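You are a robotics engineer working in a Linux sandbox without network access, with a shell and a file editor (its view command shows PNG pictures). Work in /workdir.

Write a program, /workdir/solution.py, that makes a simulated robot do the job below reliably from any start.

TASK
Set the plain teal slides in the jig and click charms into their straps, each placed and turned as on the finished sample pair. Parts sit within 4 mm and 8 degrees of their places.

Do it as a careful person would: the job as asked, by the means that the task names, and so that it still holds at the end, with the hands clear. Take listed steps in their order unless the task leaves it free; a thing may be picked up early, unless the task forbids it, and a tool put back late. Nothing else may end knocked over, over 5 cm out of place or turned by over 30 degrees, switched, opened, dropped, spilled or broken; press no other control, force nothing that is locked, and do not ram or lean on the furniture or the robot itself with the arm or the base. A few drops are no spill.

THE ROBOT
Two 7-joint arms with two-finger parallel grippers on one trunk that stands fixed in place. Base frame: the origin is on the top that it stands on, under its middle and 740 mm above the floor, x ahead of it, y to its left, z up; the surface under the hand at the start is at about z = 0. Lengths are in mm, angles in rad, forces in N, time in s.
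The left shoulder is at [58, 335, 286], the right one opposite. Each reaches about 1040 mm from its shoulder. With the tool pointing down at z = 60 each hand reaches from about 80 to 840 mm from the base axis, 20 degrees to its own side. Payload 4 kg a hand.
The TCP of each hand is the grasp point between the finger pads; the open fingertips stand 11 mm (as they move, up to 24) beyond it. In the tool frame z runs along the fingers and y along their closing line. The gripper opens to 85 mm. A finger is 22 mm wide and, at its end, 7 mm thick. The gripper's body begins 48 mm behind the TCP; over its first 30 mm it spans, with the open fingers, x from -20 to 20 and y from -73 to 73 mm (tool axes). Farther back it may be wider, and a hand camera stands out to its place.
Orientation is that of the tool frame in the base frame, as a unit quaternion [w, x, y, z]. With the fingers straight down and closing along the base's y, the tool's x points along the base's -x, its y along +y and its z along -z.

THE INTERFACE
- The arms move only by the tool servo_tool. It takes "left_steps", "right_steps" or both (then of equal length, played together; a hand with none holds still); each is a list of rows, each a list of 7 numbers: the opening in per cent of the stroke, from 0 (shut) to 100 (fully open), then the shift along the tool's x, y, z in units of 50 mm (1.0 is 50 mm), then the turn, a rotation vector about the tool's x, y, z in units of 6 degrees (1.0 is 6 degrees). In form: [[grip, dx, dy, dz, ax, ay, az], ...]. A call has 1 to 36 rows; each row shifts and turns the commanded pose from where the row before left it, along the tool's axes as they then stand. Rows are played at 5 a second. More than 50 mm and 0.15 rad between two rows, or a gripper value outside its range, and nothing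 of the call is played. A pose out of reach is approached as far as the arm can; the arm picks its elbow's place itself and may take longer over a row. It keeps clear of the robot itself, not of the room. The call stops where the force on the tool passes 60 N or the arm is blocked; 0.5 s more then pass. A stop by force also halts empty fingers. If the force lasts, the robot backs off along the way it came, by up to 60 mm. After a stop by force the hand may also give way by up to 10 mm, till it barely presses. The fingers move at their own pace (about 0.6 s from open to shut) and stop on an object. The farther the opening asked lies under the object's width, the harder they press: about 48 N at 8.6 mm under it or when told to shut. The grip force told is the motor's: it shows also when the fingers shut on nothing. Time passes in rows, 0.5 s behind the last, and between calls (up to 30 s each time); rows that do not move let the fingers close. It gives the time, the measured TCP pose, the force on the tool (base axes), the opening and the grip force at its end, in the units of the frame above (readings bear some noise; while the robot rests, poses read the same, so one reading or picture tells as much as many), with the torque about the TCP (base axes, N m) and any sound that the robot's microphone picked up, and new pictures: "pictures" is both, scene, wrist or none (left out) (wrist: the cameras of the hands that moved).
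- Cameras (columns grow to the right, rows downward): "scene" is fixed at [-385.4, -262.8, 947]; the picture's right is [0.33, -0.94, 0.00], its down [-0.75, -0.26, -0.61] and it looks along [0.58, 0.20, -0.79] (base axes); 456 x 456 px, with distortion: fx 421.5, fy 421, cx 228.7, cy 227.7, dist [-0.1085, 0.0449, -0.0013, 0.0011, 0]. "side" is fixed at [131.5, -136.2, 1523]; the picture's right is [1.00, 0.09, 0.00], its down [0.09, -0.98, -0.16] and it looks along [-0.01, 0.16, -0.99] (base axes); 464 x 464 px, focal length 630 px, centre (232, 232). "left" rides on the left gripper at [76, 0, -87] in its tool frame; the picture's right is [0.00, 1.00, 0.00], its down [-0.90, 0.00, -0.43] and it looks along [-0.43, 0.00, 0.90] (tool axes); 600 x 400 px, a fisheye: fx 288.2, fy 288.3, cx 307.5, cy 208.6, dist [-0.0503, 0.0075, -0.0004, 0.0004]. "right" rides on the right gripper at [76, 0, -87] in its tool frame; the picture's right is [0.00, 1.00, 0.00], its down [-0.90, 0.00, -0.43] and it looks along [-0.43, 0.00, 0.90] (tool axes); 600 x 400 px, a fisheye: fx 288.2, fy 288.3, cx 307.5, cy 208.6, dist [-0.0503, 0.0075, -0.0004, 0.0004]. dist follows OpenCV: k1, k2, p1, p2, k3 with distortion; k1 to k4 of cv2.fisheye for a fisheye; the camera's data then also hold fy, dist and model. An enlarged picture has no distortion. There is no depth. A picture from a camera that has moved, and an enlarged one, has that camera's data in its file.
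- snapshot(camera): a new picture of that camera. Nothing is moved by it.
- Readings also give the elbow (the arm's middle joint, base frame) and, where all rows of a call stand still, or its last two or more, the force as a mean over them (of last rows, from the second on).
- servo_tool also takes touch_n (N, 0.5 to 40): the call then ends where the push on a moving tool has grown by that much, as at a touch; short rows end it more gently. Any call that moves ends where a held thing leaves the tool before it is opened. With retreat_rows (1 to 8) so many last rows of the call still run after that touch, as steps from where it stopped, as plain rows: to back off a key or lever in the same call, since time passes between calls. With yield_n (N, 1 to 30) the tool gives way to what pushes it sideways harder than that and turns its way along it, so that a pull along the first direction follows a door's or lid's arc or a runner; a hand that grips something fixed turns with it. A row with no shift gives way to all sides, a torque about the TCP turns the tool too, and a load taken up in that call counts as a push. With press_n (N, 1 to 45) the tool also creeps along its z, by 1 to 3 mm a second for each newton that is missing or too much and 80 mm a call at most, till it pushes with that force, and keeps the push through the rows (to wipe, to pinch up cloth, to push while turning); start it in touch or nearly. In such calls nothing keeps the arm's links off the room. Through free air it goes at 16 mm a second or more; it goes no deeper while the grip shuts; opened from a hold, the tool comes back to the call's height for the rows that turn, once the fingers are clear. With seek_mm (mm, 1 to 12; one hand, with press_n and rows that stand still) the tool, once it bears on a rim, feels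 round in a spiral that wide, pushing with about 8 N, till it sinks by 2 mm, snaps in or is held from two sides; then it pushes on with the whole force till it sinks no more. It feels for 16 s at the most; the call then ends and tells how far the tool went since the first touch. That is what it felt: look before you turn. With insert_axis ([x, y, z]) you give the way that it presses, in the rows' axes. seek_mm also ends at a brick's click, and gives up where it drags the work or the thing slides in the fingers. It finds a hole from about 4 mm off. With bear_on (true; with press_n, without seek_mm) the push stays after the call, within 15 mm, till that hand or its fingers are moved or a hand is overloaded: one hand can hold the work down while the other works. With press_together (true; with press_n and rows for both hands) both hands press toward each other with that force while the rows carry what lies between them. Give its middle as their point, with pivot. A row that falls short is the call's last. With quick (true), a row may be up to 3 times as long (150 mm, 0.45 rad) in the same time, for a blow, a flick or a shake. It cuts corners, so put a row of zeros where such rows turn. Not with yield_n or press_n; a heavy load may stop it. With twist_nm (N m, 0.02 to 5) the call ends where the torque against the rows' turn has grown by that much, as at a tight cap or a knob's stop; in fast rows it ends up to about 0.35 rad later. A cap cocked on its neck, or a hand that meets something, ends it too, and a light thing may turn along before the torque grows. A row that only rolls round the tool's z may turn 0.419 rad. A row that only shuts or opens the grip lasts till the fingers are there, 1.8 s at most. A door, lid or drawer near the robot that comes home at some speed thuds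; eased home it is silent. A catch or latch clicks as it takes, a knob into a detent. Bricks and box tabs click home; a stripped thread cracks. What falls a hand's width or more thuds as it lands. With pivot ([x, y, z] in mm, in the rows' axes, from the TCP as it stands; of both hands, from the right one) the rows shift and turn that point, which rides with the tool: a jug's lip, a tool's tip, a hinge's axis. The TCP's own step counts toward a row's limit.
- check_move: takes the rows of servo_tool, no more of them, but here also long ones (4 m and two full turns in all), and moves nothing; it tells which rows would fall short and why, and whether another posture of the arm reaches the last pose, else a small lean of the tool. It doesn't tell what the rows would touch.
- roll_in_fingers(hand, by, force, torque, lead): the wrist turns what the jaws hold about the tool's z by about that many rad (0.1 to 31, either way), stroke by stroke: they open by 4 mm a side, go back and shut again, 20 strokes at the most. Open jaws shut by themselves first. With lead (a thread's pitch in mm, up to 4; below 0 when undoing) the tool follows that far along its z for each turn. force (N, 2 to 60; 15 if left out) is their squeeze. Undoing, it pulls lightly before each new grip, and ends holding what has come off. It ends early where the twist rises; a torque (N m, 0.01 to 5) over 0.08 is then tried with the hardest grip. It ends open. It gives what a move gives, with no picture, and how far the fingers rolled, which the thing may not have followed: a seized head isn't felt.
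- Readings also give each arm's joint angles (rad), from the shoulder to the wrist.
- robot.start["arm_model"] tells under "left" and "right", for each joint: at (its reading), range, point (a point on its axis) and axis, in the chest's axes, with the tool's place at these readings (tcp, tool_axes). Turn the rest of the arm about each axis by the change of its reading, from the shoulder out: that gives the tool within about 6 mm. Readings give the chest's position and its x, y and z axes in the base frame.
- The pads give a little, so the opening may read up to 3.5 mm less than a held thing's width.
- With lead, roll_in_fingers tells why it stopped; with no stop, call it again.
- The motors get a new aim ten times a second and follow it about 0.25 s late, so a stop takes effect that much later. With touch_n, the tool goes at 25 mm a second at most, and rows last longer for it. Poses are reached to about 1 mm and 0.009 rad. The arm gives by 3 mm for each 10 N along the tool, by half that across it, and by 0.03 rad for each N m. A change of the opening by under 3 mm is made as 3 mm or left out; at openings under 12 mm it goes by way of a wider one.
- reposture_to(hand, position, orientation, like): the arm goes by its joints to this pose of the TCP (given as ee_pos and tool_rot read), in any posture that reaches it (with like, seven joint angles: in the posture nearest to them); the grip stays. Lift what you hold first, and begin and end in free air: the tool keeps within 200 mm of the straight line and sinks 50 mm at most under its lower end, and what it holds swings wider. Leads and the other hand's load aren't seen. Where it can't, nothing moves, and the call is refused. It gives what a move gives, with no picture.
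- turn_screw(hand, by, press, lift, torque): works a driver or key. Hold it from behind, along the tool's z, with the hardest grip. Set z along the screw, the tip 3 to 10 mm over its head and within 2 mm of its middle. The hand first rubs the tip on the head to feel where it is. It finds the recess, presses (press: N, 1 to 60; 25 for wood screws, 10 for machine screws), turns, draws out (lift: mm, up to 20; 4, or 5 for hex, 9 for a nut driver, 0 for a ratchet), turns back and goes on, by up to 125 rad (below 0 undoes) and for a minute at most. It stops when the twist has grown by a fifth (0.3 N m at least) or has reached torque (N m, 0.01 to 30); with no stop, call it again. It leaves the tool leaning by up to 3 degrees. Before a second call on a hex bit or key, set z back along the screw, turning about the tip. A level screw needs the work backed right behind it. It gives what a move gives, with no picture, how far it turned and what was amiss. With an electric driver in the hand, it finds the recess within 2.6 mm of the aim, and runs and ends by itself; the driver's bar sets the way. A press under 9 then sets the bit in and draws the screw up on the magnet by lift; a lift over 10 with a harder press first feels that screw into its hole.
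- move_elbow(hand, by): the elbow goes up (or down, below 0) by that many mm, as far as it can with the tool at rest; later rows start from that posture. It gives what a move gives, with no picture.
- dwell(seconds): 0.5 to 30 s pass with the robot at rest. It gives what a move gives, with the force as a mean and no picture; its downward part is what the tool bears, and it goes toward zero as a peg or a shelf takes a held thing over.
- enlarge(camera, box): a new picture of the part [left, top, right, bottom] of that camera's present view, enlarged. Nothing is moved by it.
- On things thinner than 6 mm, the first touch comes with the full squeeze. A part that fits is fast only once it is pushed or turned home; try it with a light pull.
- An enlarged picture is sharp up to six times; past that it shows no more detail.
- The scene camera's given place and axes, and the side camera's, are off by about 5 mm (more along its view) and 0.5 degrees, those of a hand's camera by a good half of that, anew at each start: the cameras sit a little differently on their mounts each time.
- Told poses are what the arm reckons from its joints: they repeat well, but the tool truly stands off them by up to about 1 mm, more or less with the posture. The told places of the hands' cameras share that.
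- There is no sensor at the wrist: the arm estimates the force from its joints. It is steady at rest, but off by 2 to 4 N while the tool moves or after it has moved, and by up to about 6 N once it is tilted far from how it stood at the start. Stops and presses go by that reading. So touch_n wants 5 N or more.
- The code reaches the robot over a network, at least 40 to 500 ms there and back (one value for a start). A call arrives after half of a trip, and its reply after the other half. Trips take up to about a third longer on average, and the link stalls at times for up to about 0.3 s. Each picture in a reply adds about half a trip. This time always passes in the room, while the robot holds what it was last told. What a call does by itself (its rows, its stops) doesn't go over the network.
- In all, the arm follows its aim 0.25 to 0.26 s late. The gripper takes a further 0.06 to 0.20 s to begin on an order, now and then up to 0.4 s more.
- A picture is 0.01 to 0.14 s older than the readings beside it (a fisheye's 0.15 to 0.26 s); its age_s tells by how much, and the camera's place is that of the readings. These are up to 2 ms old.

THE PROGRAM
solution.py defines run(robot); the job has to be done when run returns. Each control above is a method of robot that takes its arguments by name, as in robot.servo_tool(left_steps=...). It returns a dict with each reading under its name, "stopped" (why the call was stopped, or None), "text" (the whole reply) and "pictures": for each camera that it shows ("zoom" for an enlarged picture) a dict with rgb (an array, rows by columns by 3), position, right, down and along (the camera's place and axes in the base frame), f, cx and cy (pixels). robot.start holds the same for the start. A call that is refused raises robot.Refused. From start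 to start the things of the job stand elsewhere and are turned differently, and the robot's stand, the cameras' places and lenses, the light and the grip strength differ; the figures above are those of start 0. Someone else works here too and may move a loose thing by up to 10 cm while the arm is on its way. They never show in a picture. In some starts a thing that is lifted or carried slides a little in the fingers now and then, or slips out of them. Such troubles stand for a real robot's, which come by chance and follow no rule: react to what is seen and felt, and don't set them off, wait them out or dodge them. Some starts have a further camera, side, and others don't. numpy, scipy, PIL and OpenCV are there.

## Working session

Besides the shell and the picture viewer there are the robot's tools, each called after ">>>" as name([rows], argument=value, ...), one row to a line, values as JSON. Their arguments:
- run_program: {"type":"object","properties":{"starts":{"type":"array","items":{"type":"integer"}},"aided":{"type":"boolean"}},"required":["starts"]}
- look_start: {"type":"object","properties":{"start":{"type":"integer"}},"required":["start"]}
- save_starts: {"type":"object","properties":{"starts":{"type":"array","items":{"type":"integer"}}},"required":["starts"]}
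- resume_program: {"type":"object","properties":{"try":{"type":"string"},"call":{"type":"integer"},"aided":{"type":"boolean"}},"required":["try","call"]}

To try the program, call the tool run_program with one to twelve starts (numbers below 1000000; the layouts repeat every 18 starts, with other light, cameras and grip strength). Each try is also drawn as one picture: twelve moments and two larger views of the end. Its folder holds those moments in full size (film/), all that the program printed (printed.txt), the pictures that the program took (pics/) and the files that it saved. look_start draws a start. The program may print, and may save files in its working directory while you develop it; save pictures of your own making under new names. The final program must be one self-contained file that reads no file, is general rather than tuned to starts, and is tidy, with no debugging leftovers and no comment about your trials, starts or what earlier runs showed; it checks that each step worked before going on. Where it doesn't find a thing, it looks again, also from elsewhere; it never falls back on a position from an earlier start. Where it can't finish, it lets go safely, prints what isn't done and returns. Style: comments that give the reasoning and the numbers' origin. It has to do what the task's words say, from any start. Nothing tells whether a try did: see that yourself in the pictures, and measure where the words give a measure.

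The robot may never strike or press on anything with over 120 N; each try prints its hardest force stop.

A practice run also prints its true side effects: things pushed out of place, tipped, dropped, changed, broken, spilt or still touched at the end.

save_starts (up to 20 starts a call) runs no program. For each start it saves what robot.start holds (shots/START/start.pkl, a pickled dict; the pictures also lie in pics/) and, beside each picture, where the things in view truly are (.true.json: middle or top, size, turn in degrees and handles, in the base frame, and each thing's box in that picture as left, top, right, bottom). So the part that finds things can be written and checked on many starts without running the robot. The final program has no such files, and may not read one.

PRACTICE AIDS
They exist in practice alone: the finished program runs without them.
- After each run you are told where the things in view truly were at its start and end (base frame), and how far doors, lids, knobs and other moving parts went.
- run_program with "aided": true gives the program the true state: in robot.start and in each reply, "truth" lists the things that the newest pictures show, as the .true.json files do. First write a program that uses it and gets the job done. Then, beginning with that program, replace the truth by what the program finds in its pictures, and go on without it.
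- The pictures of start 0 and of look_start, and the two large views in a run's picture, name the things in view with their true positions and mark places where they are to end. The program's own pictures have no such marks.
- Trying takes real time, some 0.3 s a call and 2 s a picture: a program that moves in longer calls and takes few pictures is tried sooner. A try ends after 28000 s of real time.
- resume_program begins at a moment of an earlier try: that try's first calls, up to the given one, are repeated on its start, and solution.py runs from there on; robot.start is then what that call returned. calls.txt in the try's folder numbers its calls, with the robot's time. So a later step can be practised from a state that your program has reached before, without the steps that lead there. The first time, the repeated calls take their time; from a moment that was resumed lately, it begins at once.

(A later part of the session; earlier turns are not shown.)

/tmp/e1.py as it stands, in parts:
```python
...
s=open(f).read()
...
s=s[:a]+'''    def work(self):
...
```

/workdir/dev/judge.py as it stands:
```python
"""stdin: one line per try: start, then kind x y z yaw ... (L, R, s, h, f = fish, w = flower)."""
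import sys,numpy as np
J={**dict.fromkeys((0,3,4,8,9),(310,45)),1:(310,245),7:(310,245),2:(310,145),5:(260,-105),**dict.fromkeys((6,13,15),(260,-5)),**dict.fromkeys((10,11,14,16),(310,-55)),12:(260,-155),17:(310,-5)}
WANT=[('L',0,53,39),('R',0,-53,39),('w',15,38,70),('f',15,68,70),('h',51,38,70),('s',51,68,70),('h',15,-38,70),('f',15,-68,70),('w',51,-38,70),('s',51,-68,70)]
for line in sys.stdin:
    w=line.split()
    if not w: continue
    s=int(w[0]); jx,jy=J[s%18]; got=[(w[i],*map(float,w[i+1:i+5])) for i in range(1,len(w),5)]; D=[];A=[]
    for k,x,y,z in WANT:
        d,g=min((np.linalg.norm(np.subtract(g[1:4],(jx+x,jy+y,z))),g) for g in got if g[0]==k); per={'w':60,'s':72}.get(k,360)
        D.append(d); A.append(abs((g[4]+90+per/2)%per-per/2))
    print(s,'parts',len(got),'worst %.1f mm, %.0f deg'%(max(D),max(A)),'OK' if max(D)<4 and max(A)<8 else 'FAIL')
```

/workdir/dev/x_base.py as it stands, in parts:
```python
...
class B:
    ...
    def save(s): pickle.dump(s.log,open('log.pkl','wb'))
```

>>> run_program(starts=[147,148,149,150,158,174,700001,812345,923456,345678,456789,567891])

```text
start 147: the program ran to its end; ended at 817 s after 550 calls; force stops 0; side effects: none; picture: runs/046_start147/film.png
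truly, at the start (base frame, mm): plain teal left-foot slide middle [345.0, 476.0, 30.0], turned -168.0 degrees; plain teal right-foot slide middle [325.0, 211.0, 30.0], turned 82.0 degrees; star charm middle [139.0, -255.0, 9.0], turned 39.0 degrees; heart charm middle [141.0, 4.0, 8.0], turned -39.0 degrees; fish charm middle [268.0, -88.0, 7.0], turned 31.0 degrees; flower charm middle [462.0, -244.0, 9.0], turned 136.0 degrees; flower charm middle [243.0, -253.0, 9.0], turned -118.0 degrees; star charm middle [412.0, -92.0, 10.0], turned -1.0 degrees; heart charm middle [475.0, -121.0, 11.0], turned 50.0 degrees; fish charm middle [87.0, -207.0, 7.0], turned 126.0 degrees; finished left-foot sample middle [575.0, 98.0, 38.0], turned -90.0 degrees; cloud charm middle [415.0, -186.0, 15.0], turned -150.0 degrees; finished right-foot sample middle [575.0, -8.0, 38.0], turned -90.0 degrees; leaf charm middle [365.0, -135.0, 15.0], turned -75.0 degrees; charm rack middle [315.0, -160.0, 7.0], turned -90.0 degrees; sample sign middle [584.0, -175.0, 46.0], turned -90.0 degrees
truly, at the end (base frame, mm): plain teal left-foot slide middle [311.0, 98.0, 39.0], turned -91.0 degrees; plain teal right-foot slide middle [311.0, -7.0, 39.0], turned -89.0 degrees; star charm middle [362.0, 113.0, 70.0], turned -18.0 degrees; heart charm middle [361.0, 83.0, 70.0], turned -91.0 degrees; fish charm middle [326.0, -22.0, 70.0], turned -89.0 degrees; flower charm middle [361.0, 8.0, 70.0], turned -31.0 degrees; flower charm middle [325.0, 83.0, 70.0], turned -91.0 degrees; star charm middle [363.0, -21.0, 70.0], turned -89.0 degrees; heart charm middle [325.0, 7.0, 70.0], turned -88.0 degrees; fish charm middle [326.0, 113.0, 70.0], turned -91.0 degrees
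Setback: the flower charm is not where it was.
Setback: something slipped out of the left hand.
Both slides are finished.

start 148: the program ran to its end; ended at 774 s after 440 calls; force stops 0; side effects: none; picture: runs/046_start148/film.png
truly, at the start (base frame, mm): plain teal left-foot slide middle [461.0, 411.0, 30.0], turned -121.0 degrees; plain teal right-foot slide middle [342.0, 249.0, 30.0], turned -87.0 degrees; star charm middle [37.0, -163.0, 9.0], turned -153.0 degrees; heart charm middle [479.0, -201.0, 8.0], turned 158.0 degrees; fish charm middle [444.0, -31.0, 7.0], turned 164.0 degrees; flower charm middle [333.0, -301.0, 9.0], turned -40.0 degrees; flower charm middle [512.0, -118.0, 9.0], turned -178.0 degrees; star charm middle [462.0, -112.0, 9.0], turned 152.0 degrees; heart charm middle [183.0, 204.0, 11.0], turned 80.0 degrees; fish charm middle [395.0, -290.0, 7.0], turned 178.0 degrees; leaf charm middle [365.0, -135.0, 15.0], turned -75.0 degrees; cloud charm middle [415.0, -186.0, 15.0], turned -150.0 degrees; charm rack middle [315.0, -160.0, 7.0], turned -90.0 degrees; finished right-foot sample middle [575.0, -8.0, 38.0], turned -90.0 degrees; finished left-foot sample middle [575.0, 98.0, 38.0], turned -90.0 degrees; sample sign middle [584.0, -175.0, 46.0], turned -90.0 degrees
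truly, at the end (base frame, mm): plain teal left-foot slide middle [312.0, 98.0, 39.0], turned -90.0 degrees; plain teal right-foot slide middle [310.0, -8.0, 39.0], turned -90.0 degrees; star charm middle [363.0, 113.0, 70.0], turned -90.0 degrees; heart charm middle [361.0, 83.0, 70.0], turned -89.0 degrees; fish charm middle [325.0, -23.0, 70.0], turned -90.0 degrees; flower charm middle [361.0, 6.0, 70.0], turned -29.0 degrees; flower charm middle [326.0, 83.0, 70.0], turned -150.0 degrees; star charm middle [361.0, -24.0, 70.0], turned -162.0 degrees; heart charm middle [324.0, 6.0, 70.0], turned -89.0 degrees; fish charm middle [326.0, 113.0, 70.0], turned -90.0 degrees
Both slides are finished.

start 149: the program ran to its end; ended at 831 s after 561 calls; force stops 0; side effects: none; picture: runs/046_start149/film.png
truly, at the start (base frame, mm): plain teal left-foot slide middle [362.0, 287.0, 30.0], turned 1.0 degrees; plain teal right-foot slide middle [174.0, 70.0, 30.0], turned -92.0 degrees; star charm middle [398.0, -208.0, 8.0], turned -125.0 degrees; heart charm middle [220.0, -429.0, 8.0], turned -47.0 degrees; fish charm middle [307.0, -397.0, 7.0], turned 176.0 degrees; flower charm middle [201.0, -245.0, 11.0], turned 179.0 degrees; flower charm middle [106.0, -214.0, 9.0], turned -80.0 degrees; star charm middle [330.0, -463.0, 9.0], turned -97.0 degrees; heart charm middle [113.0, -135.0, 11.0], turned -177.0 degrees; fish charm middle [443.0, -316.0, 7.0], turned -15.0 degrees; sandal strap middle [435.0, -670.0, 35.0], turned -95.0 degrees; finished left-foot sample middle [525.0, -52.0, 38.0], turned -90.0 degrees; sample sign middle [534.0, -325.0, 46.0], turned -90.0 degrees; finished right-foot sample middle [525.0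, -158.0, 38.0], turned -90.0 degrees; cloud charm middle [365.0, -336.0, 15.0], turned -150.0 degrees; leaf charm middle [315.0, -285.0, 15.0], turned -75.0 degrees
truly, at the end (base frame, mm): plain teal left-foot slide middle [261.0, -51.0, 39.0], turned -90.0 degrees; plain teal right-foot slide middle [260.0, -159.0, 39.0], turned -90.0 degrees; star charm middle [310.0, -37.0, 70.0], turned 126.0 degrees; heart charm middle [274.0, -145.0, 70.0], turned -90.0 degrees; fish charm middle [275.0, -36.0, 70.0], turned -91.0 degrees; flower charm middle [275.0, -66.0, 70.0], turned 29.0 degrees; flower charm middle [311.0, -144.0, 70.0], turned -30.0 degrees; star charm middle [312.0, -174.0, 70.0], turned -89.0 degrees; heart charm middle [311.0, -66.0, 70.0], turned -89.0 degrees; fish charm middle [275.0, -174.0, 70.0], turned -90.0 degrees
Setback: the right slide is not to be seen in its pocket.
Both slides are finished.

start 150: the program ran to its end; ended at 908 s after 500 calls; force stops 0; side effects: none; picture: runs/046_start150/film.png
truly, at the start (base frame, mm): plain teal left-foot slide middle [370.0, 361.0, 30.0], turned 88.0 degrees; plain teal right-foot slide middle [225.0, 197.0, 30.0], turned -69.0 degrees; star charm middle [260.0, -346.0, 9.0], turned -104.0 degrees; heart charm middle [164.0, -142.0, 11.0], turned 14.0 degrees; fish charm middle [23.0, -104.0, 7.0], turned 101.0 degrees; flower charm middle [188.0, -306.0, 9.0], turned 62.0 degrees; flower charm middle [395.0, -128.0, 9.0], turned -168.0 degrees; star charm middle [442.0, -154.0, 9.0], turned -18.0 degrees; heart charm middle [91.0, -250.0, 11.0], turned -97.0 degrees; fish charm middle [438.0, -201.0, 7.0], turned -83.0 degrees; finished left-foot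 sample middle [525.0, 48.0, 38.0], turned -90.0 degrees; finished right-foot sample middle [525.0, -58.0, 38.0], turned -90.0 degrees; sandal strap middle [435.0, -570.0, 35.0], turned -95.0 degrees; leaf charm middle [315.0, -185.0, 15.0], turned -75.0 degrees; cloud charm middle [365.0, -236.0, 15.0], turned -150.0 degrees; charm rack middle [265.0, -210.0, 7.0], turned -90.0 degrees
truly, at the end (base frame, mm): plain teal left-foot slide middle [259.0, 49.0, 39.0], turned -89.0 degrees; plain teal right-foot slide middle [261.0, -59.0, 39.0], turned -89.0 degrees; star charm middle [310.0, 64.0, 70.0], turned -90.0 degrees; heart charm middle [274.0, -44.0, 70.0], turned -89.0 degrees; fish charm middle [275.0, -73.0, 70.0], turned -90.0 degrees; flower charm middle [274.0, 34.0, 70.0], turned 90.0 degrees; flower charm middle [311.0, -44.0, 70.0], turned -149.0 degrees; star charm middle [311.0, -72.0, 70.0], turned -17.0 degrees; heart charm middle [309.0, 35.0, 70.0], turned -90.0 degrees; fish charm middle [274.0, 64.0, 70.0], turned -90.0 degrees
Both slides are finished.

start 158: the program ran to its end; ended at 813 s after 504 calls; force stops 0; side effects: none; picture: runs/046_start158/film.png
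truly, at the start (base frame, mm): plain teal left-foot slide middle [258.0, 350.0, 30.0], turned 45.0 degrees; plain teal right-foot slide middle [249.0, 135.0, 30.0], turned -82.0 degrees; star charm middle [123.0, -259.0, 9.0], turned -46.0 degrees; heart charm middle [504.0, -257.0, 8.0], turned -115.0 degrees; fish charm middle [395.0, -189.0, 7.0], turned 159.0 degrees; flower charm middle [69.0, -64.0, 9.0], turned 20.0 degrees; flower charm middle [193.0, -360.0, 9.0], turned 5.0 degrees; star charm middle [380.0, -357.0, 9.0], turned 162.0 degrees; heart charm middle [124.0, -119.0, 11.0], turned -119.0 degrees; fish charm middle [315.0, -194.0, 9.0], turned -27.0 degrees; sandal strap middle [485.0, -620.0, 35.0], turned -95.0 degrees; left-foot massage sole middle [315.0, -545.0, 15.0], turned -92.0 degrees; large red knob middle [372.0, -661.0, 12.0], turned -90.0 degrees; small white knob middle [324.0, -661.0, 11.0], turned -90.0 degrees; cloud charm middle [415.0, -286.0, 15.0], turned -150.0 degrees; finished left-foot sample middle [575.0, -2.0, 38.0], turned -90.0 degrees
truly, at the end (base frame, mm): plain teal left-foot slide middle [309.0, -1.0, 39.0], turned -89.0 degrees; plain teal right-foot slide middle [309.0, -109.0, 39.0], turned -90.0 degrees; star charm middle [360.0, -123.0, 70.0], turned -18.0 degrees; heart charm middle [359.0, -15.0, 70.0], turned -89.0 degrees; fish charm middle [324.0, -124.0, 70.0], turned -90.0 degrees; flower charm middle [324.0, -15.0, 70.0], turned 30.0 degrees; flower charm middle [359.0, -94.0, 70.0], turned 90.0 degrees; star charm middle [360.0, 14.0, 70.0], turned -161.0 degrees; heart charm middle [323.0, -94.0, 70.0], turned -89.0 degrees; fish charm middle [324.0, 14.0, 70.0], turned -90.0 degrees
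Setback: the right slide is not where it was.
Both slides are finished.

start 174: the program ran to its end; ended at 1044 s after 633 calls; force stops 0; side effects: none; picture: runs/046_start174/film.png
truly, at the start (base frame, mm): plain teal left-foot slide middle [296.0, 173.0, 30.0], turned -90.0 degrees; plain teal right-foot slide middle [284.0, 38.0, 30.0], turned 83.0 degrees; star charm middle [78.0, -191.0, 9.0], turned -73.0 degrees; heart charm middle [15.0, -250.0, 8.0], turned 178.0 degrees; fish charm middle [121.0, -122.0, 7.0], turned 2.0 degrees; flower charm middle [235.0, -288.0, 9.0], turned 121.0 degrees; flower charm middle [438.0, -352.0, 9.0], turned 111.0 degrees; star charm middle [54.0, -438.0, 9.0], turned 158.0 degrees; heart charm middle [228.0, -479.0, 11.0], turned 68.0 degrees; fish charm middle [453.0, -478.0, 7.0], turned 79.0 degrees; finished left-foot sample middle [525.0, -102.0, 38.0], turned -90.0 degrees; finished right-foot sample middle [525.0, -208.0, 38.0], turned -90.0 degrees; cloud charm middle [365.0, -386.0, 15.0], turned -150.0 degrees; left-foot massage sole middle [265.0, -645.0, 15.0], turned -92.0 degrees; sandal strap middle [435.0, -720.0, 35.0], turned -95.0 degrees; leaf charm middle [315.0, -335.0, 15.0], turned -75.0 degrees
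truly, at the end (base frame, mm): plain teal left-foot slide middle [260.0, -102.0, 39.0], turned -90.0 degrees; plain teal right-foot slide middle [259.0, -208.0, 39.0], turned -90.0 degrees; star charm middle [311.0, -86.0, 70.0], turned -19.0 degrees; heart charm middle [273.0, -193.0, 70.0], turned -90.0 degrees; fish charm middle [274.0, -223.0, 70.0], turned -91.0 degrees; flower charm middle [274.0, -116.0, 70.0], turned 90.0 degrees; flower charm middle [309.0, -193.0, 70.0], turned 150.0 degrees; star charm middle [310.0, -222.0, 70.0], turned -18.0 degrees; heart charm middle [310.0, -117.0, 70.0], turned -89.0 degrees; fish charm middle [275.0, -87.0, 70.0], turned -91.0 degrees
Setback: the right hand finds no way.
Setback: the right hand finds no way.
Setback: the right hand finds no way.
Both slides are finished.

start 700001: the program ran to its end; ended at 755 s after 523 calls; force stops 0; side effects: none; picture: runs/046_start700001/film.png
truly, at the start (base frame, mm): plain teal left-foot slide middle [307.0, 412.0, 30.0], turned 163.0 degrees; plain teal right-foot slide middle [334.0, 201.0, 30.0], turned -74.0 degrees; star charm middle [463.0, -325.0, 9.0], turned 137.0 degrees; heart charm middle [299.0, -347.0, 8.0], turned -45.0 degrees; fish charm middle [341.0, -278.0, 7.0], turned -28.0 degrees; flower charm middle [138.0, -34.0, 9.0], turned 142.0 degrees; flower charm middle [442.0, -119.0, 7.0], turned 34.0 degrees; star charm middle [307.0, -138.0, 11.0], turned 81.0 degrees; heart charm middle [254.0, -268.0, 14.0], turned 101.0 degrees; fish charm middle [493.0, -189.0, 7.0], turned -160.0 degrees; finished left-foot sample middle [575.0, 48.0, 38.0], turned -90.0 degrees; finished right-foot sample middle [575.0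, -58.0, 38.0], turned -90.0 degrees; sandal strap middle [485.0, -570.0, 35.0], turned -95.0 degrees; cloud charm middle [415.0, -236.0, 15.0], turned -150.0 degrees; left-foot massage sole middle [315.0, -495.0, 15.0], turned -92.0 degrees; sample sign middle [584.0, -225.0, 46.0], turned -90.0 degrees
truly, at the end (base frame, mm): plain teal left-foot slide middle [309.0, 47.0, 39.0], turned -90.0 degrees; plain teal right-foot slide middle [311.0, -57.0, 39.0], turned -90.0 degrees; star charm middle [359.0, 61.0, 70.0], turned 125.0 degrees; heart charm middle [324.0, -42.0, 70.0], turned -90.0 degrees; fish charm middle [325.0, -72.0, 70.0], turned -91.0 degrees; flower charm middle [324.0, 32.0, 70.0], turned 149.0 degrees; flower charm middle [361.0, -42.0, 70.0], turned 30.0 degrees; star charm middle [361.0, -73.0, 70.0], turned -163.0 degrees; heart charm middle [359.0, 32.0, 70.0], turned -90.0 degrees; fish charm middle [324.0, 62.0, 70.0], turned -92.0 degrees
Setback: something slipped out of the left hand.
Setback: something slipped out of the right hand.
Both slides are finished.

start 812345: the program ran to its end; ended at 844 s after 565 calls; force stops 0; side effects: none; picture: runs/046_start812345/film.png
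truly, at the start (base frame, mm): plain teal left-foot slide middle [362.0, 287.0, 30.0], turned 1.0 degrees; plain teal right-foot slide middle [174.0, 70.0, 30.0], turned -92.0 degrees; star charm middle [398.0, -208.0, 8.0], turned -125.0 degrees; heart charm middle [220.0, -429.0, 8.0], turned -47.0 degrees; fish charm middle [307.0, -396.0, 7.0], turned 176.0 degrees; flower charm middle [201.0, -245.0, 11.0], turned 179.0 degrees; flower charm middle [106.0, -214.0, 9.0], turned -80.0 degrees; star charm middle [330.0, -462.0, 9.0], turned -97.0 degrees; heart charm middle [114.0, -135.0, 11.0], turned -177.0 degrees; fish charm middle [443.0, -316.0, 7.0], turned -15.0 degrees; finished left-foot sample middle [525.0, -52.0, 38.0], turned -90.0 degrees; finished right-foot sample middle [525.0, -158.0, 38.0], turned -90.0 degrees; cloud charm middle [365.0, -336.0, 15.0], turned -150.0 degrees; sandal strap middle [435.0, -670.0, 35.0], turned -95.0 degrees; left-foot massage sole middle [265.0, -595.0, 15.0], turned -92.0 degrees; sample sign middle [534.0, -325.0, 46.0], turned -90.0 degrees
truly, at the end (base frame, mm): plain teal left-foot slide middle [261.0, -52.0, 39.0], turned -90.0 degrees; plain teal right-foot slide middle [260.0, -158.0, 39.0], turned -90.0 degrees; star charm middle [311.0, -38.0, 70.0], turned 126.0 degrees; heart charm middle [274.0, -143.0, 70.0], turned -90.0 degrees; fish charm middle [275.0, -173.0, 70.0], turned -85.0 degrees; flower charm middle [276.0, -67.0, 70.0], turned 29.0 degrees; flower charm middle [311.0, -143.0, 70.0], turned -30.0 degrees; star charm middle [312.0, -173.0, 70.0], turned -90.0 degrees; heart charm middle [311.0, -67.0, 70.0], turned -90.0 degrees; fish charm middle [276.0, -37.0, 70.0], turned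 -91.0 degrees
Setback: the right slide is not to be seen in its pocket.
Both slides are finished.

start 923456: the program ran to its end; ended at 710 s after 506 calls; force stops 0; side effects: none; picture: runs/046_start923456/film.png
truly, at the start (base frame, mm): plain teal left-foot slide middle [217.0, 525.0, 30.0], turned -46.0 degrees; plain teal right-foot slide middle [259.0, 328.0, 30.0], turned -107.0 degrees; star charm middle [151.0, 130.0, 9.0], turned 128.0 degrees; heart charm middle [269.0, 15.0, 9.0], turned -1.0 degrees; fish charm middle [378.0, 7.0, 11.0], turned -12.0 degrees; flower charm middle [429.0, 8.0, 9.0], turned 124.0 degrees; flower charm middle [84.0, -42.0, 9.0], turned -9.0 degrees; star charm middle [339.0, -211.0, 9.0], turned -50.0 degrees; heart charm middle [189.0, -139.0, 11.0], turned 3.0 degrees; fish charm middle [359.0, -149.0, 7.0], turned 145.0 degrees; leaf charm middle [365.0, -35.0, 15.0], turned -75.0 degrees; cloud charm middle [415.0, -86.0, 15.0], turned -150.0 degrees; charm rack middle [315.0, -60.0, 7.0], turned -90.0 degrees; finished right-foot sample middle [575.0, 92.0, 38.0], turned -90.0 degrees; sample sign middle [584.0, -75.0, 46.0], turned -90.0 degrees; finished left-foot sample middle [575.0, 198.0, 38.0], turned -90.0 degrees
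truly, at the end (base frame, mm): plain teal left-foot slide middle [310.0, 197.0, 39.0], turned -90.0 degrees; plain teal right-foot slide middle [310.0, 92.0, 39.0], turned -90.0 degrees; star charm middle [359.0, 211.0, 70.0], turned 126.0 degrees; heart charm middle [359.0, 182.0, 70.0], turned -89.0 degrees; fish charm middle [324.0, 212.0, 70.0], turned -91.0 degrees; flower charm middle [324.0, 183.0, 70.0], turned 149.0 degrees; flower charm middle [360.0, 106.0, 70.0], turned -90.0 degrees; star charm middle [361.0, 78.0, 70.0], turned -18.0 degrees; heart charm middle [324.0, 106.0, 70.0], turned -89.0 degrees; fish charm middle [325.0, 77.0, 70.0], turned -89.0 degrees
Setback: the right slide is not to be seen in its pocket.
Both slides are finished.

start 345678: the program ran to its end; ended at 764 s after 504 calls; force stops 0; side effects: none; picture: runs/046_start345678/film.png
truly, at the start (base frame, mm): plain teal left-foot slide middle [370.0, 361.0, 30.0], turned 88.0 degrees; plain teal right-foot slide middle [225.0, 197.0, 30.0], turned -69.0 degrees; star charm middle [260.0, -346.0, 9.0], turned -104.0 degrees; heart charm middle [164.0, -142.0, 11.0], turned 14.0 degrees; fish charm middle [23.0, -104.0, 7.0], turned 101.0 degrees; flower charm middle [188.0, -306.0, 9.0], turned 62.0 degrees; flower charm middle [395.0, -128.0, 9.0], turned -168.0 degrees; star charm middle [442.0, -154.0, 9.0], turned -18.0 degrees; heart charm middle [91.0, -250.0, 11.0], turned -97.0 degrees; fish charm middle [438.0, -201.0, 7.0], turned -83.0 degrees; sandal strap middle [435.0, -570.0, 35.0], turned -95.0 degrees; finished left-foot sample middle [525.0, 48.0, 38.0], turned -90.0 degrees; finished right-foot sample middle [525.0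, -58.0, 38.0], turned -90.0 degrees; left-foot massage sole middle [265.0, -495.0, 15.0], turned -92.0 degrees; large red knob middle [322.0, -611.0, 12.0], turned -90.0 degrees; cloud charm middle [365.0, -236.0, 15.0], turned -150.0 degrees
truly, at the end (base frame, mm): plain teal left-foot slide middle [259.0, 46.0, 39.0], turned -90.0 degrees; plain teal right-foot slide middle [260.0, -58.0, 39.0], turned -90.0 degrees; star charm middle [309.0, 62.0, 70.0], turned 54.0 degrees; heart charm middle [273.0, -43.0, 70.0], turned -90.0 degrees; fish charm middle [273.0, 61.0, 70.0], turned -91.0 degrees; flower charm middle [273.0, 32.0, 70.0], turned 91.0 degrees; flower charm middle [310.0, -43.0, 70.0], turned -151.0 degrees; star charm middle [310.0, -72.0, 70.0], turned -18.0 degrees; heart charm middle [309.0, 32.0, 70.0], turned -89.0 degrees; fish charm middle [274.0, -73.0, 70.0], turned -90.0 degrees
Both slides are finished.

start 456789: the program ran to its end; ended at 701 s after 512 calls; force stops 0; side effects: none; picture: runs/046_start456789/film.png
truly, at the start (base frame, mm): plain teal left-foot slide middle [345.0, 476.0, 30.0], turned -168.0 degrees; plain teal right-foot slide middle [325.0, 211.0, 30.0], turned 82.0 degrees; star charm middle [139.0, -255.0, 9.0], turned 39.0 degrees; heart charm middle [141.0, 4.0, 8.0], turned -39.0 degrees; fish charm middle [268.0, -88.0, 7.0], turned 31.0 degrees; flower charm middle [462.0, -244.0, 9.0], turned 136.0 degrees; flower charm middle [243.0, -253.0, 9.0], turned -118.0 degrees; star charm middle [412.0, -92.0, 10.0], turned -1.0 degrees; heart charm middle [475.0, -121.0, 11.0], turned 50.0 degrees; fish charm middle [87.0, -207.0, 7.0], turned 126.0 degrees; finished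 left-foot sample middle [575.0, 98.0, 38.0], turned -90.0 degrees; finished right-foot sample middle [575.0, -8.0, 38.0], turned -90.0 degrees; cloud charm middle [415.0, -186.0, 15.0], turned -150.0 degrees; sample sign middle [584.0, -175.0, 46.0], turned -90.0 degrees; leaf charm middle [365.0, -135.0, 15.0], turned -75.0 degrees; sandal strap middle [485.0, -520.0, 35.0], turned -95.0 degrees
truly, at the end (base frame, mm): plain teal left-foot slide middle [310.0, 97.0, 39.0], turned -90.0 degrees; plain teal right-foot slide middle [309.0, -7.0, 39.0], turned -90.0 degrees; star charm middle [360.0, 113.0, 70.0], turned -18.0 degrees; heart charm middle [359.0, 82.0, 70.0], turned -89.0 degrees; fish charm middle [323.0, -22.0, 70.0], turned -89.0 degrees; flower charm middle [324.0, 82.0, 70.0], turned -149.0 degrees; flower charm middle [359.0, 8.0, 70.0], turned -93.0 degrees; star charm middle [360.0, -21.0, 70.0], turned -90.0 degrees; heart charm middle [322.0, 8.0, 70.0], turned -90.0 degrees; fish charm middle [324.0, 112.0, 70.0], turned -91.0 degrees
Both slides are finished.

start 567891: the program ran to its end; ended at 790 s after 472 calls; force stops 0; side effects: none; picture: runs/046_start567891/film.png
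truly, at the start (base frame, mm): plain teal left-foot slide middle [273.0, 442.0, 30.0], turned -65.0 degrees; plain teal right-foot slide middle [271.0, 238.0, 30.0], turned 83.0 degrees; star charm middle [118.0, 15.0, 9.0], turned 137.0 degrees; heart charm middle [362.0, -85.0, 6.0], turned -71.0 degrees; fish charm middle [107.0, -223.0, 7.0], turned -178.0 degrees; flower charm middle [348.0, -275.0, 9.0], turned -176.0 degrees; flower charm middle [242.0, -299.0, 9.0], turned 18.0 degrees; star charm middle [498.0, -120.0, 9.0], turned 107.0 degrees; heart charm middle [216.0, -90.0, 8.0], turned 159.0 degrees; fish charm middle [150.0, -114.0, 7.0], turned 176.0 degrees; sample sign middle [584.0, -175.0, 46.0], turned -90.0 degrees; cloud charm middle [415.0, -186.0, 15.0], turned -150.0 degrees; finished left-foot sample middle [575.0, 98.0, 38.0], turned -90.0 degrees; leaf charm middle [365.0, -135.0, 15.0], turned -75.0 degrees; finished right-foot sample middle [575.0, -8.0, 38.0], turned -90.0 degrees; charm rack middle [315.0, -160.0, 7.0], turned -90.0 degrees
truly, at the end (base frame, mm): plain teal left-foot slide middle [311.0, 97.0, 39.0], turned -89.0 degrees; plain teal right-foot slide middle [310.0, -7.0, 39.0], turned -90.0 degrees; star charm middle [360.0, -22.0, 70.0], turned 54.0 degrees; heart charm middle [361.0, 84.0, 70.0], turned -90.0 degrees; fish charm middle [325.0, -22.0, 70.0], turned -90.0 degrees; flower charm middle [361.0, 7.0, 70.0], turned -150.0 degrees; flower charm middle [325.0, 83.0, 70.0], turned 31.0 degrees; star charm middle [360.0, 113.0, 70.0], turned 127.0 degrees; heart charm middle [324.0, 7.0, 70.0], turned -90.0 degrees; fish charm middle [325.0, 113.0, 70.0], turned -90.0 degrees
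Both slides are finished.
```

```bash
cd /workdir; python dev/judge.py <<'EOF'
147 L 311 98 39 -91 R 311 -7 39 -89 s 362 113 70 -18 h 361 83 70 -91 f 326 -22 70 -89 w 361 8 70 -31 w 325 83 70 -91 s 363 -21 70 -89 h 325 7 70 -88 f 326 113 70 -91
148 L 312 98 39 -90 R 310 -8 39 -90 s 363 113 70 -90 h 361 83 70 -89 f 325 -23 70 -90 w 361 6 70 -29 w 326 83 70 -150 s 361 -24 70 -162 h 324 6 70 -89 f 326 113 70 -90
149 L 261 -51 39 -90 R 260 -159 39 -90 s 310 -37 70 126 h 274 -145 70 -90 f 275 -36 70 -91 w 275 -66 70 29 w 311 -144 70 -30 s 312 -174 70 -89 h 311 -66 70 -89 f 275 -174 70 -90
150 L 259 49 39 -89 R 261 -59 39 -89 s 310 64 70 -90 h 274 -44 70 -89 f 275 -73 70 -90 w 274 34 70 90 w 311 -44 70 -149 s 311 -72 70 -17 h 309 35 70 -90 f 274 64 70 -90
158 L 309 -1 39 -89 R 309 -109 39 -90 s 360 -123 70 -18 h 359 -15 70 -89 f 324 -124 70 -90 w 324 -15 70 30 w 359 -94 70 90 s 360 14 70 -161 h 323 -94 70 -89 f 324 14 70 -90
174 L 260 -102 39 -90 R 259 -208 39 -90 s 311 -86 70 -19 h 273 -193 70 -90 f 274 -223 70 -91 w 274 -116 70 90 w 309 -193 70 150 s 310 -222 70 -18 h 310 -117 70 -89 f 275 -87 70 -91
700001 L 309 47 39 -90 R 311 -57 39 -90 s 359 61 70 125 h 324 -42 70 -90 f 325 -72 70 -91 w 324 32 70 149 w 361 -42 70 30 s 361 -73 70 -163 h 359 32 70 -90 f 324 62 70 -92
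812345 L 261 -52 39 -90 R 260 -158 39 -90 s 311 -38 70 126 h 274 -143 70 -90 f 275 -173 70 -85 w 276 -67 70 29 w 311 -143 70 -30 s 312 -173 70 -90 h 311 -67 70 -90 f 276 -37 70 -91
923456 L 310 197 39 -90 R 310 92 39 -90 s 359 211 70 126 h 359 182 70 -89 f 324 212 70 -91 w 324 183 70 149 w 360 106 70 -90 s 361 78 70 -18 h 324 106 70 -89 f 325 77 70 -89
345678 L 259 46 39 -90 R 260 -58 39 -90 s 309 62 70 54 h 273 -43 70 -90 f 273 61 70 -91 w 273 32 70 91 w 310 -43 70 -151 s 310 -72 70 -18 h 309 32 70 -89 f 274 -73 70 -90
456789 L 310 97 39 -90 R 309 -7 39 -90 s 360 113 70 -18 h 359 82 70 -89 f 323 -22 70 -89 w 324 82 70 -149 w 359 8 70 -93 s 360 -21 70 -90 h 322 8 70 -90 f 324 112 70 -91
567891 L 311 97 39 -89 R 310 -7 39 -90 s 360 -22 70 54 h 361 84 70 -90 f 325 -22 70 -90 w 361 7 70 -150 w 325 83 70 31 s 360 113 70 127 h 324 7 70 -90 f 325 113 70 -90
EOF
for k in "slipped" "met something" "not where it was\|not to be seen" "no way"; do echo "$k: $(cat runs/04[56]_*/printed.txt | grep -c "$k") events in $(grep -l "$k" runs/04[56]_*/printed.txt | wc -l) tries"; done
cmp solution.py runs/046_start147/solution.py && cmp solution.py runs/045_start133/solution.py && echo "solution.py is the tested file"
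python - <<'EOF'
import glob
from PIL import Image
p=sorted(glob.glob('/workdir/runs/046_start812345/pics/*_zoom.png'),key=lambda s:int(s.split('/')[-1].split('_')[0]))[-4:]
ims=[Image.open(x).convert('RGB').resize((320,320)) for x in p]; m=Image.new('RGB',(1280,320))
for i,im in enumerate(ims): m.paste(im,(320*i,0))
m.save('/tmp/end_812345.png')
EOF
```

```text
147 parts 10 worst 2.8 mm, 2 deg OK
148 parts 10 worst 2.0 mm, 1 deg OK
149 parts 10 worst 2.2 mm, 1 deg OK
150 parts 10 worst 2.8 mm, 1 deg OK
158 parts 10 worst 2.8 mm, 1 deg OK
174 parts 10 worst 2.0 mm, 1 deg OK
700001 parts 10 worst 2.8 mm, 2 deg OK
812345 parts 10 worst 1.0 mm, 5 deg OK
923456 parts 10 worst 2.8 mm, 1 deg OK
345678 parts 10 worst 2.8 mm, 1 deg OK
456789 parts 10 worst 3.2 mm, 3 deg OK
567891 parts 10 worst 1.4 mm, 1 deg OK
slipped: 13 events in 8 tries
met something: 2 events in 2 tries
not where it was\|not to be seen: 6 events in 6 tries
no way: 3 events in 1 tries
solution.py is the tested file
```

View /tmp/end_812345.png

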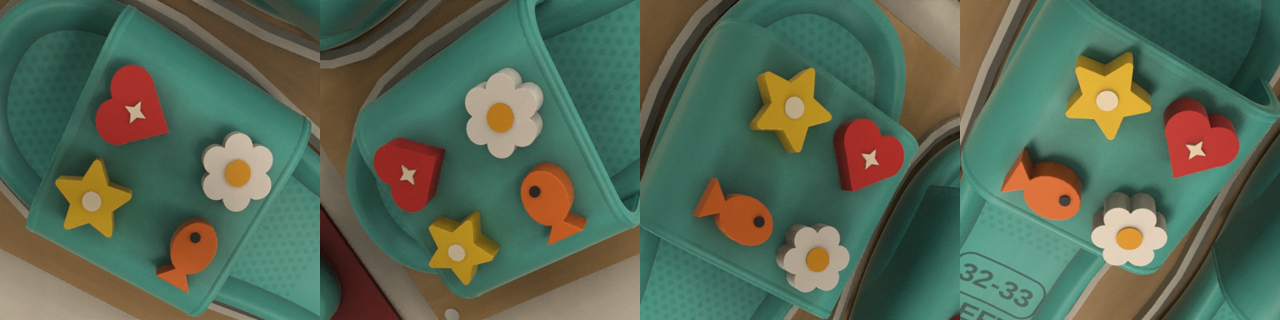

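```bash
cd /workdir && cmp solution.py data/solution_045.py && echo "identical to the tested build" && python3 -m py_compile solution.py && echo compiles && wc -l solution.py && echo "--- imports" && grep -nE '^\s*(import|from) ' solution.py && echo "--- file access / aids (should be empty)" ; grep -nE 'open\(|np\.load|np\.save|pickle|imread|imwrite|truth|\.save\(' solution.py
```

```text
identical to the tested build
compiles
2430 solution.py
--- imports
15:import re
16:from collections import namedtuple
17:from contextlib import suppress
18:from functools import cached_property, lru_cache, partial, reduce
19:from itertools import islice, product
21:import cv2
22:import numpy as np
23:from numpy.lib.stride_tricks import sliding_window_view
24:from scipy.ndimage import gaussian_filter1d, maximum_filter1d
25:from scipy.spatial.distance import cdist
26:from scipy.spatial.transform import Rotation, Slerp
--- file access / aids (should be empty)
2376:    def reopen(self, socket):
2405:                self.reopen(socket)
```

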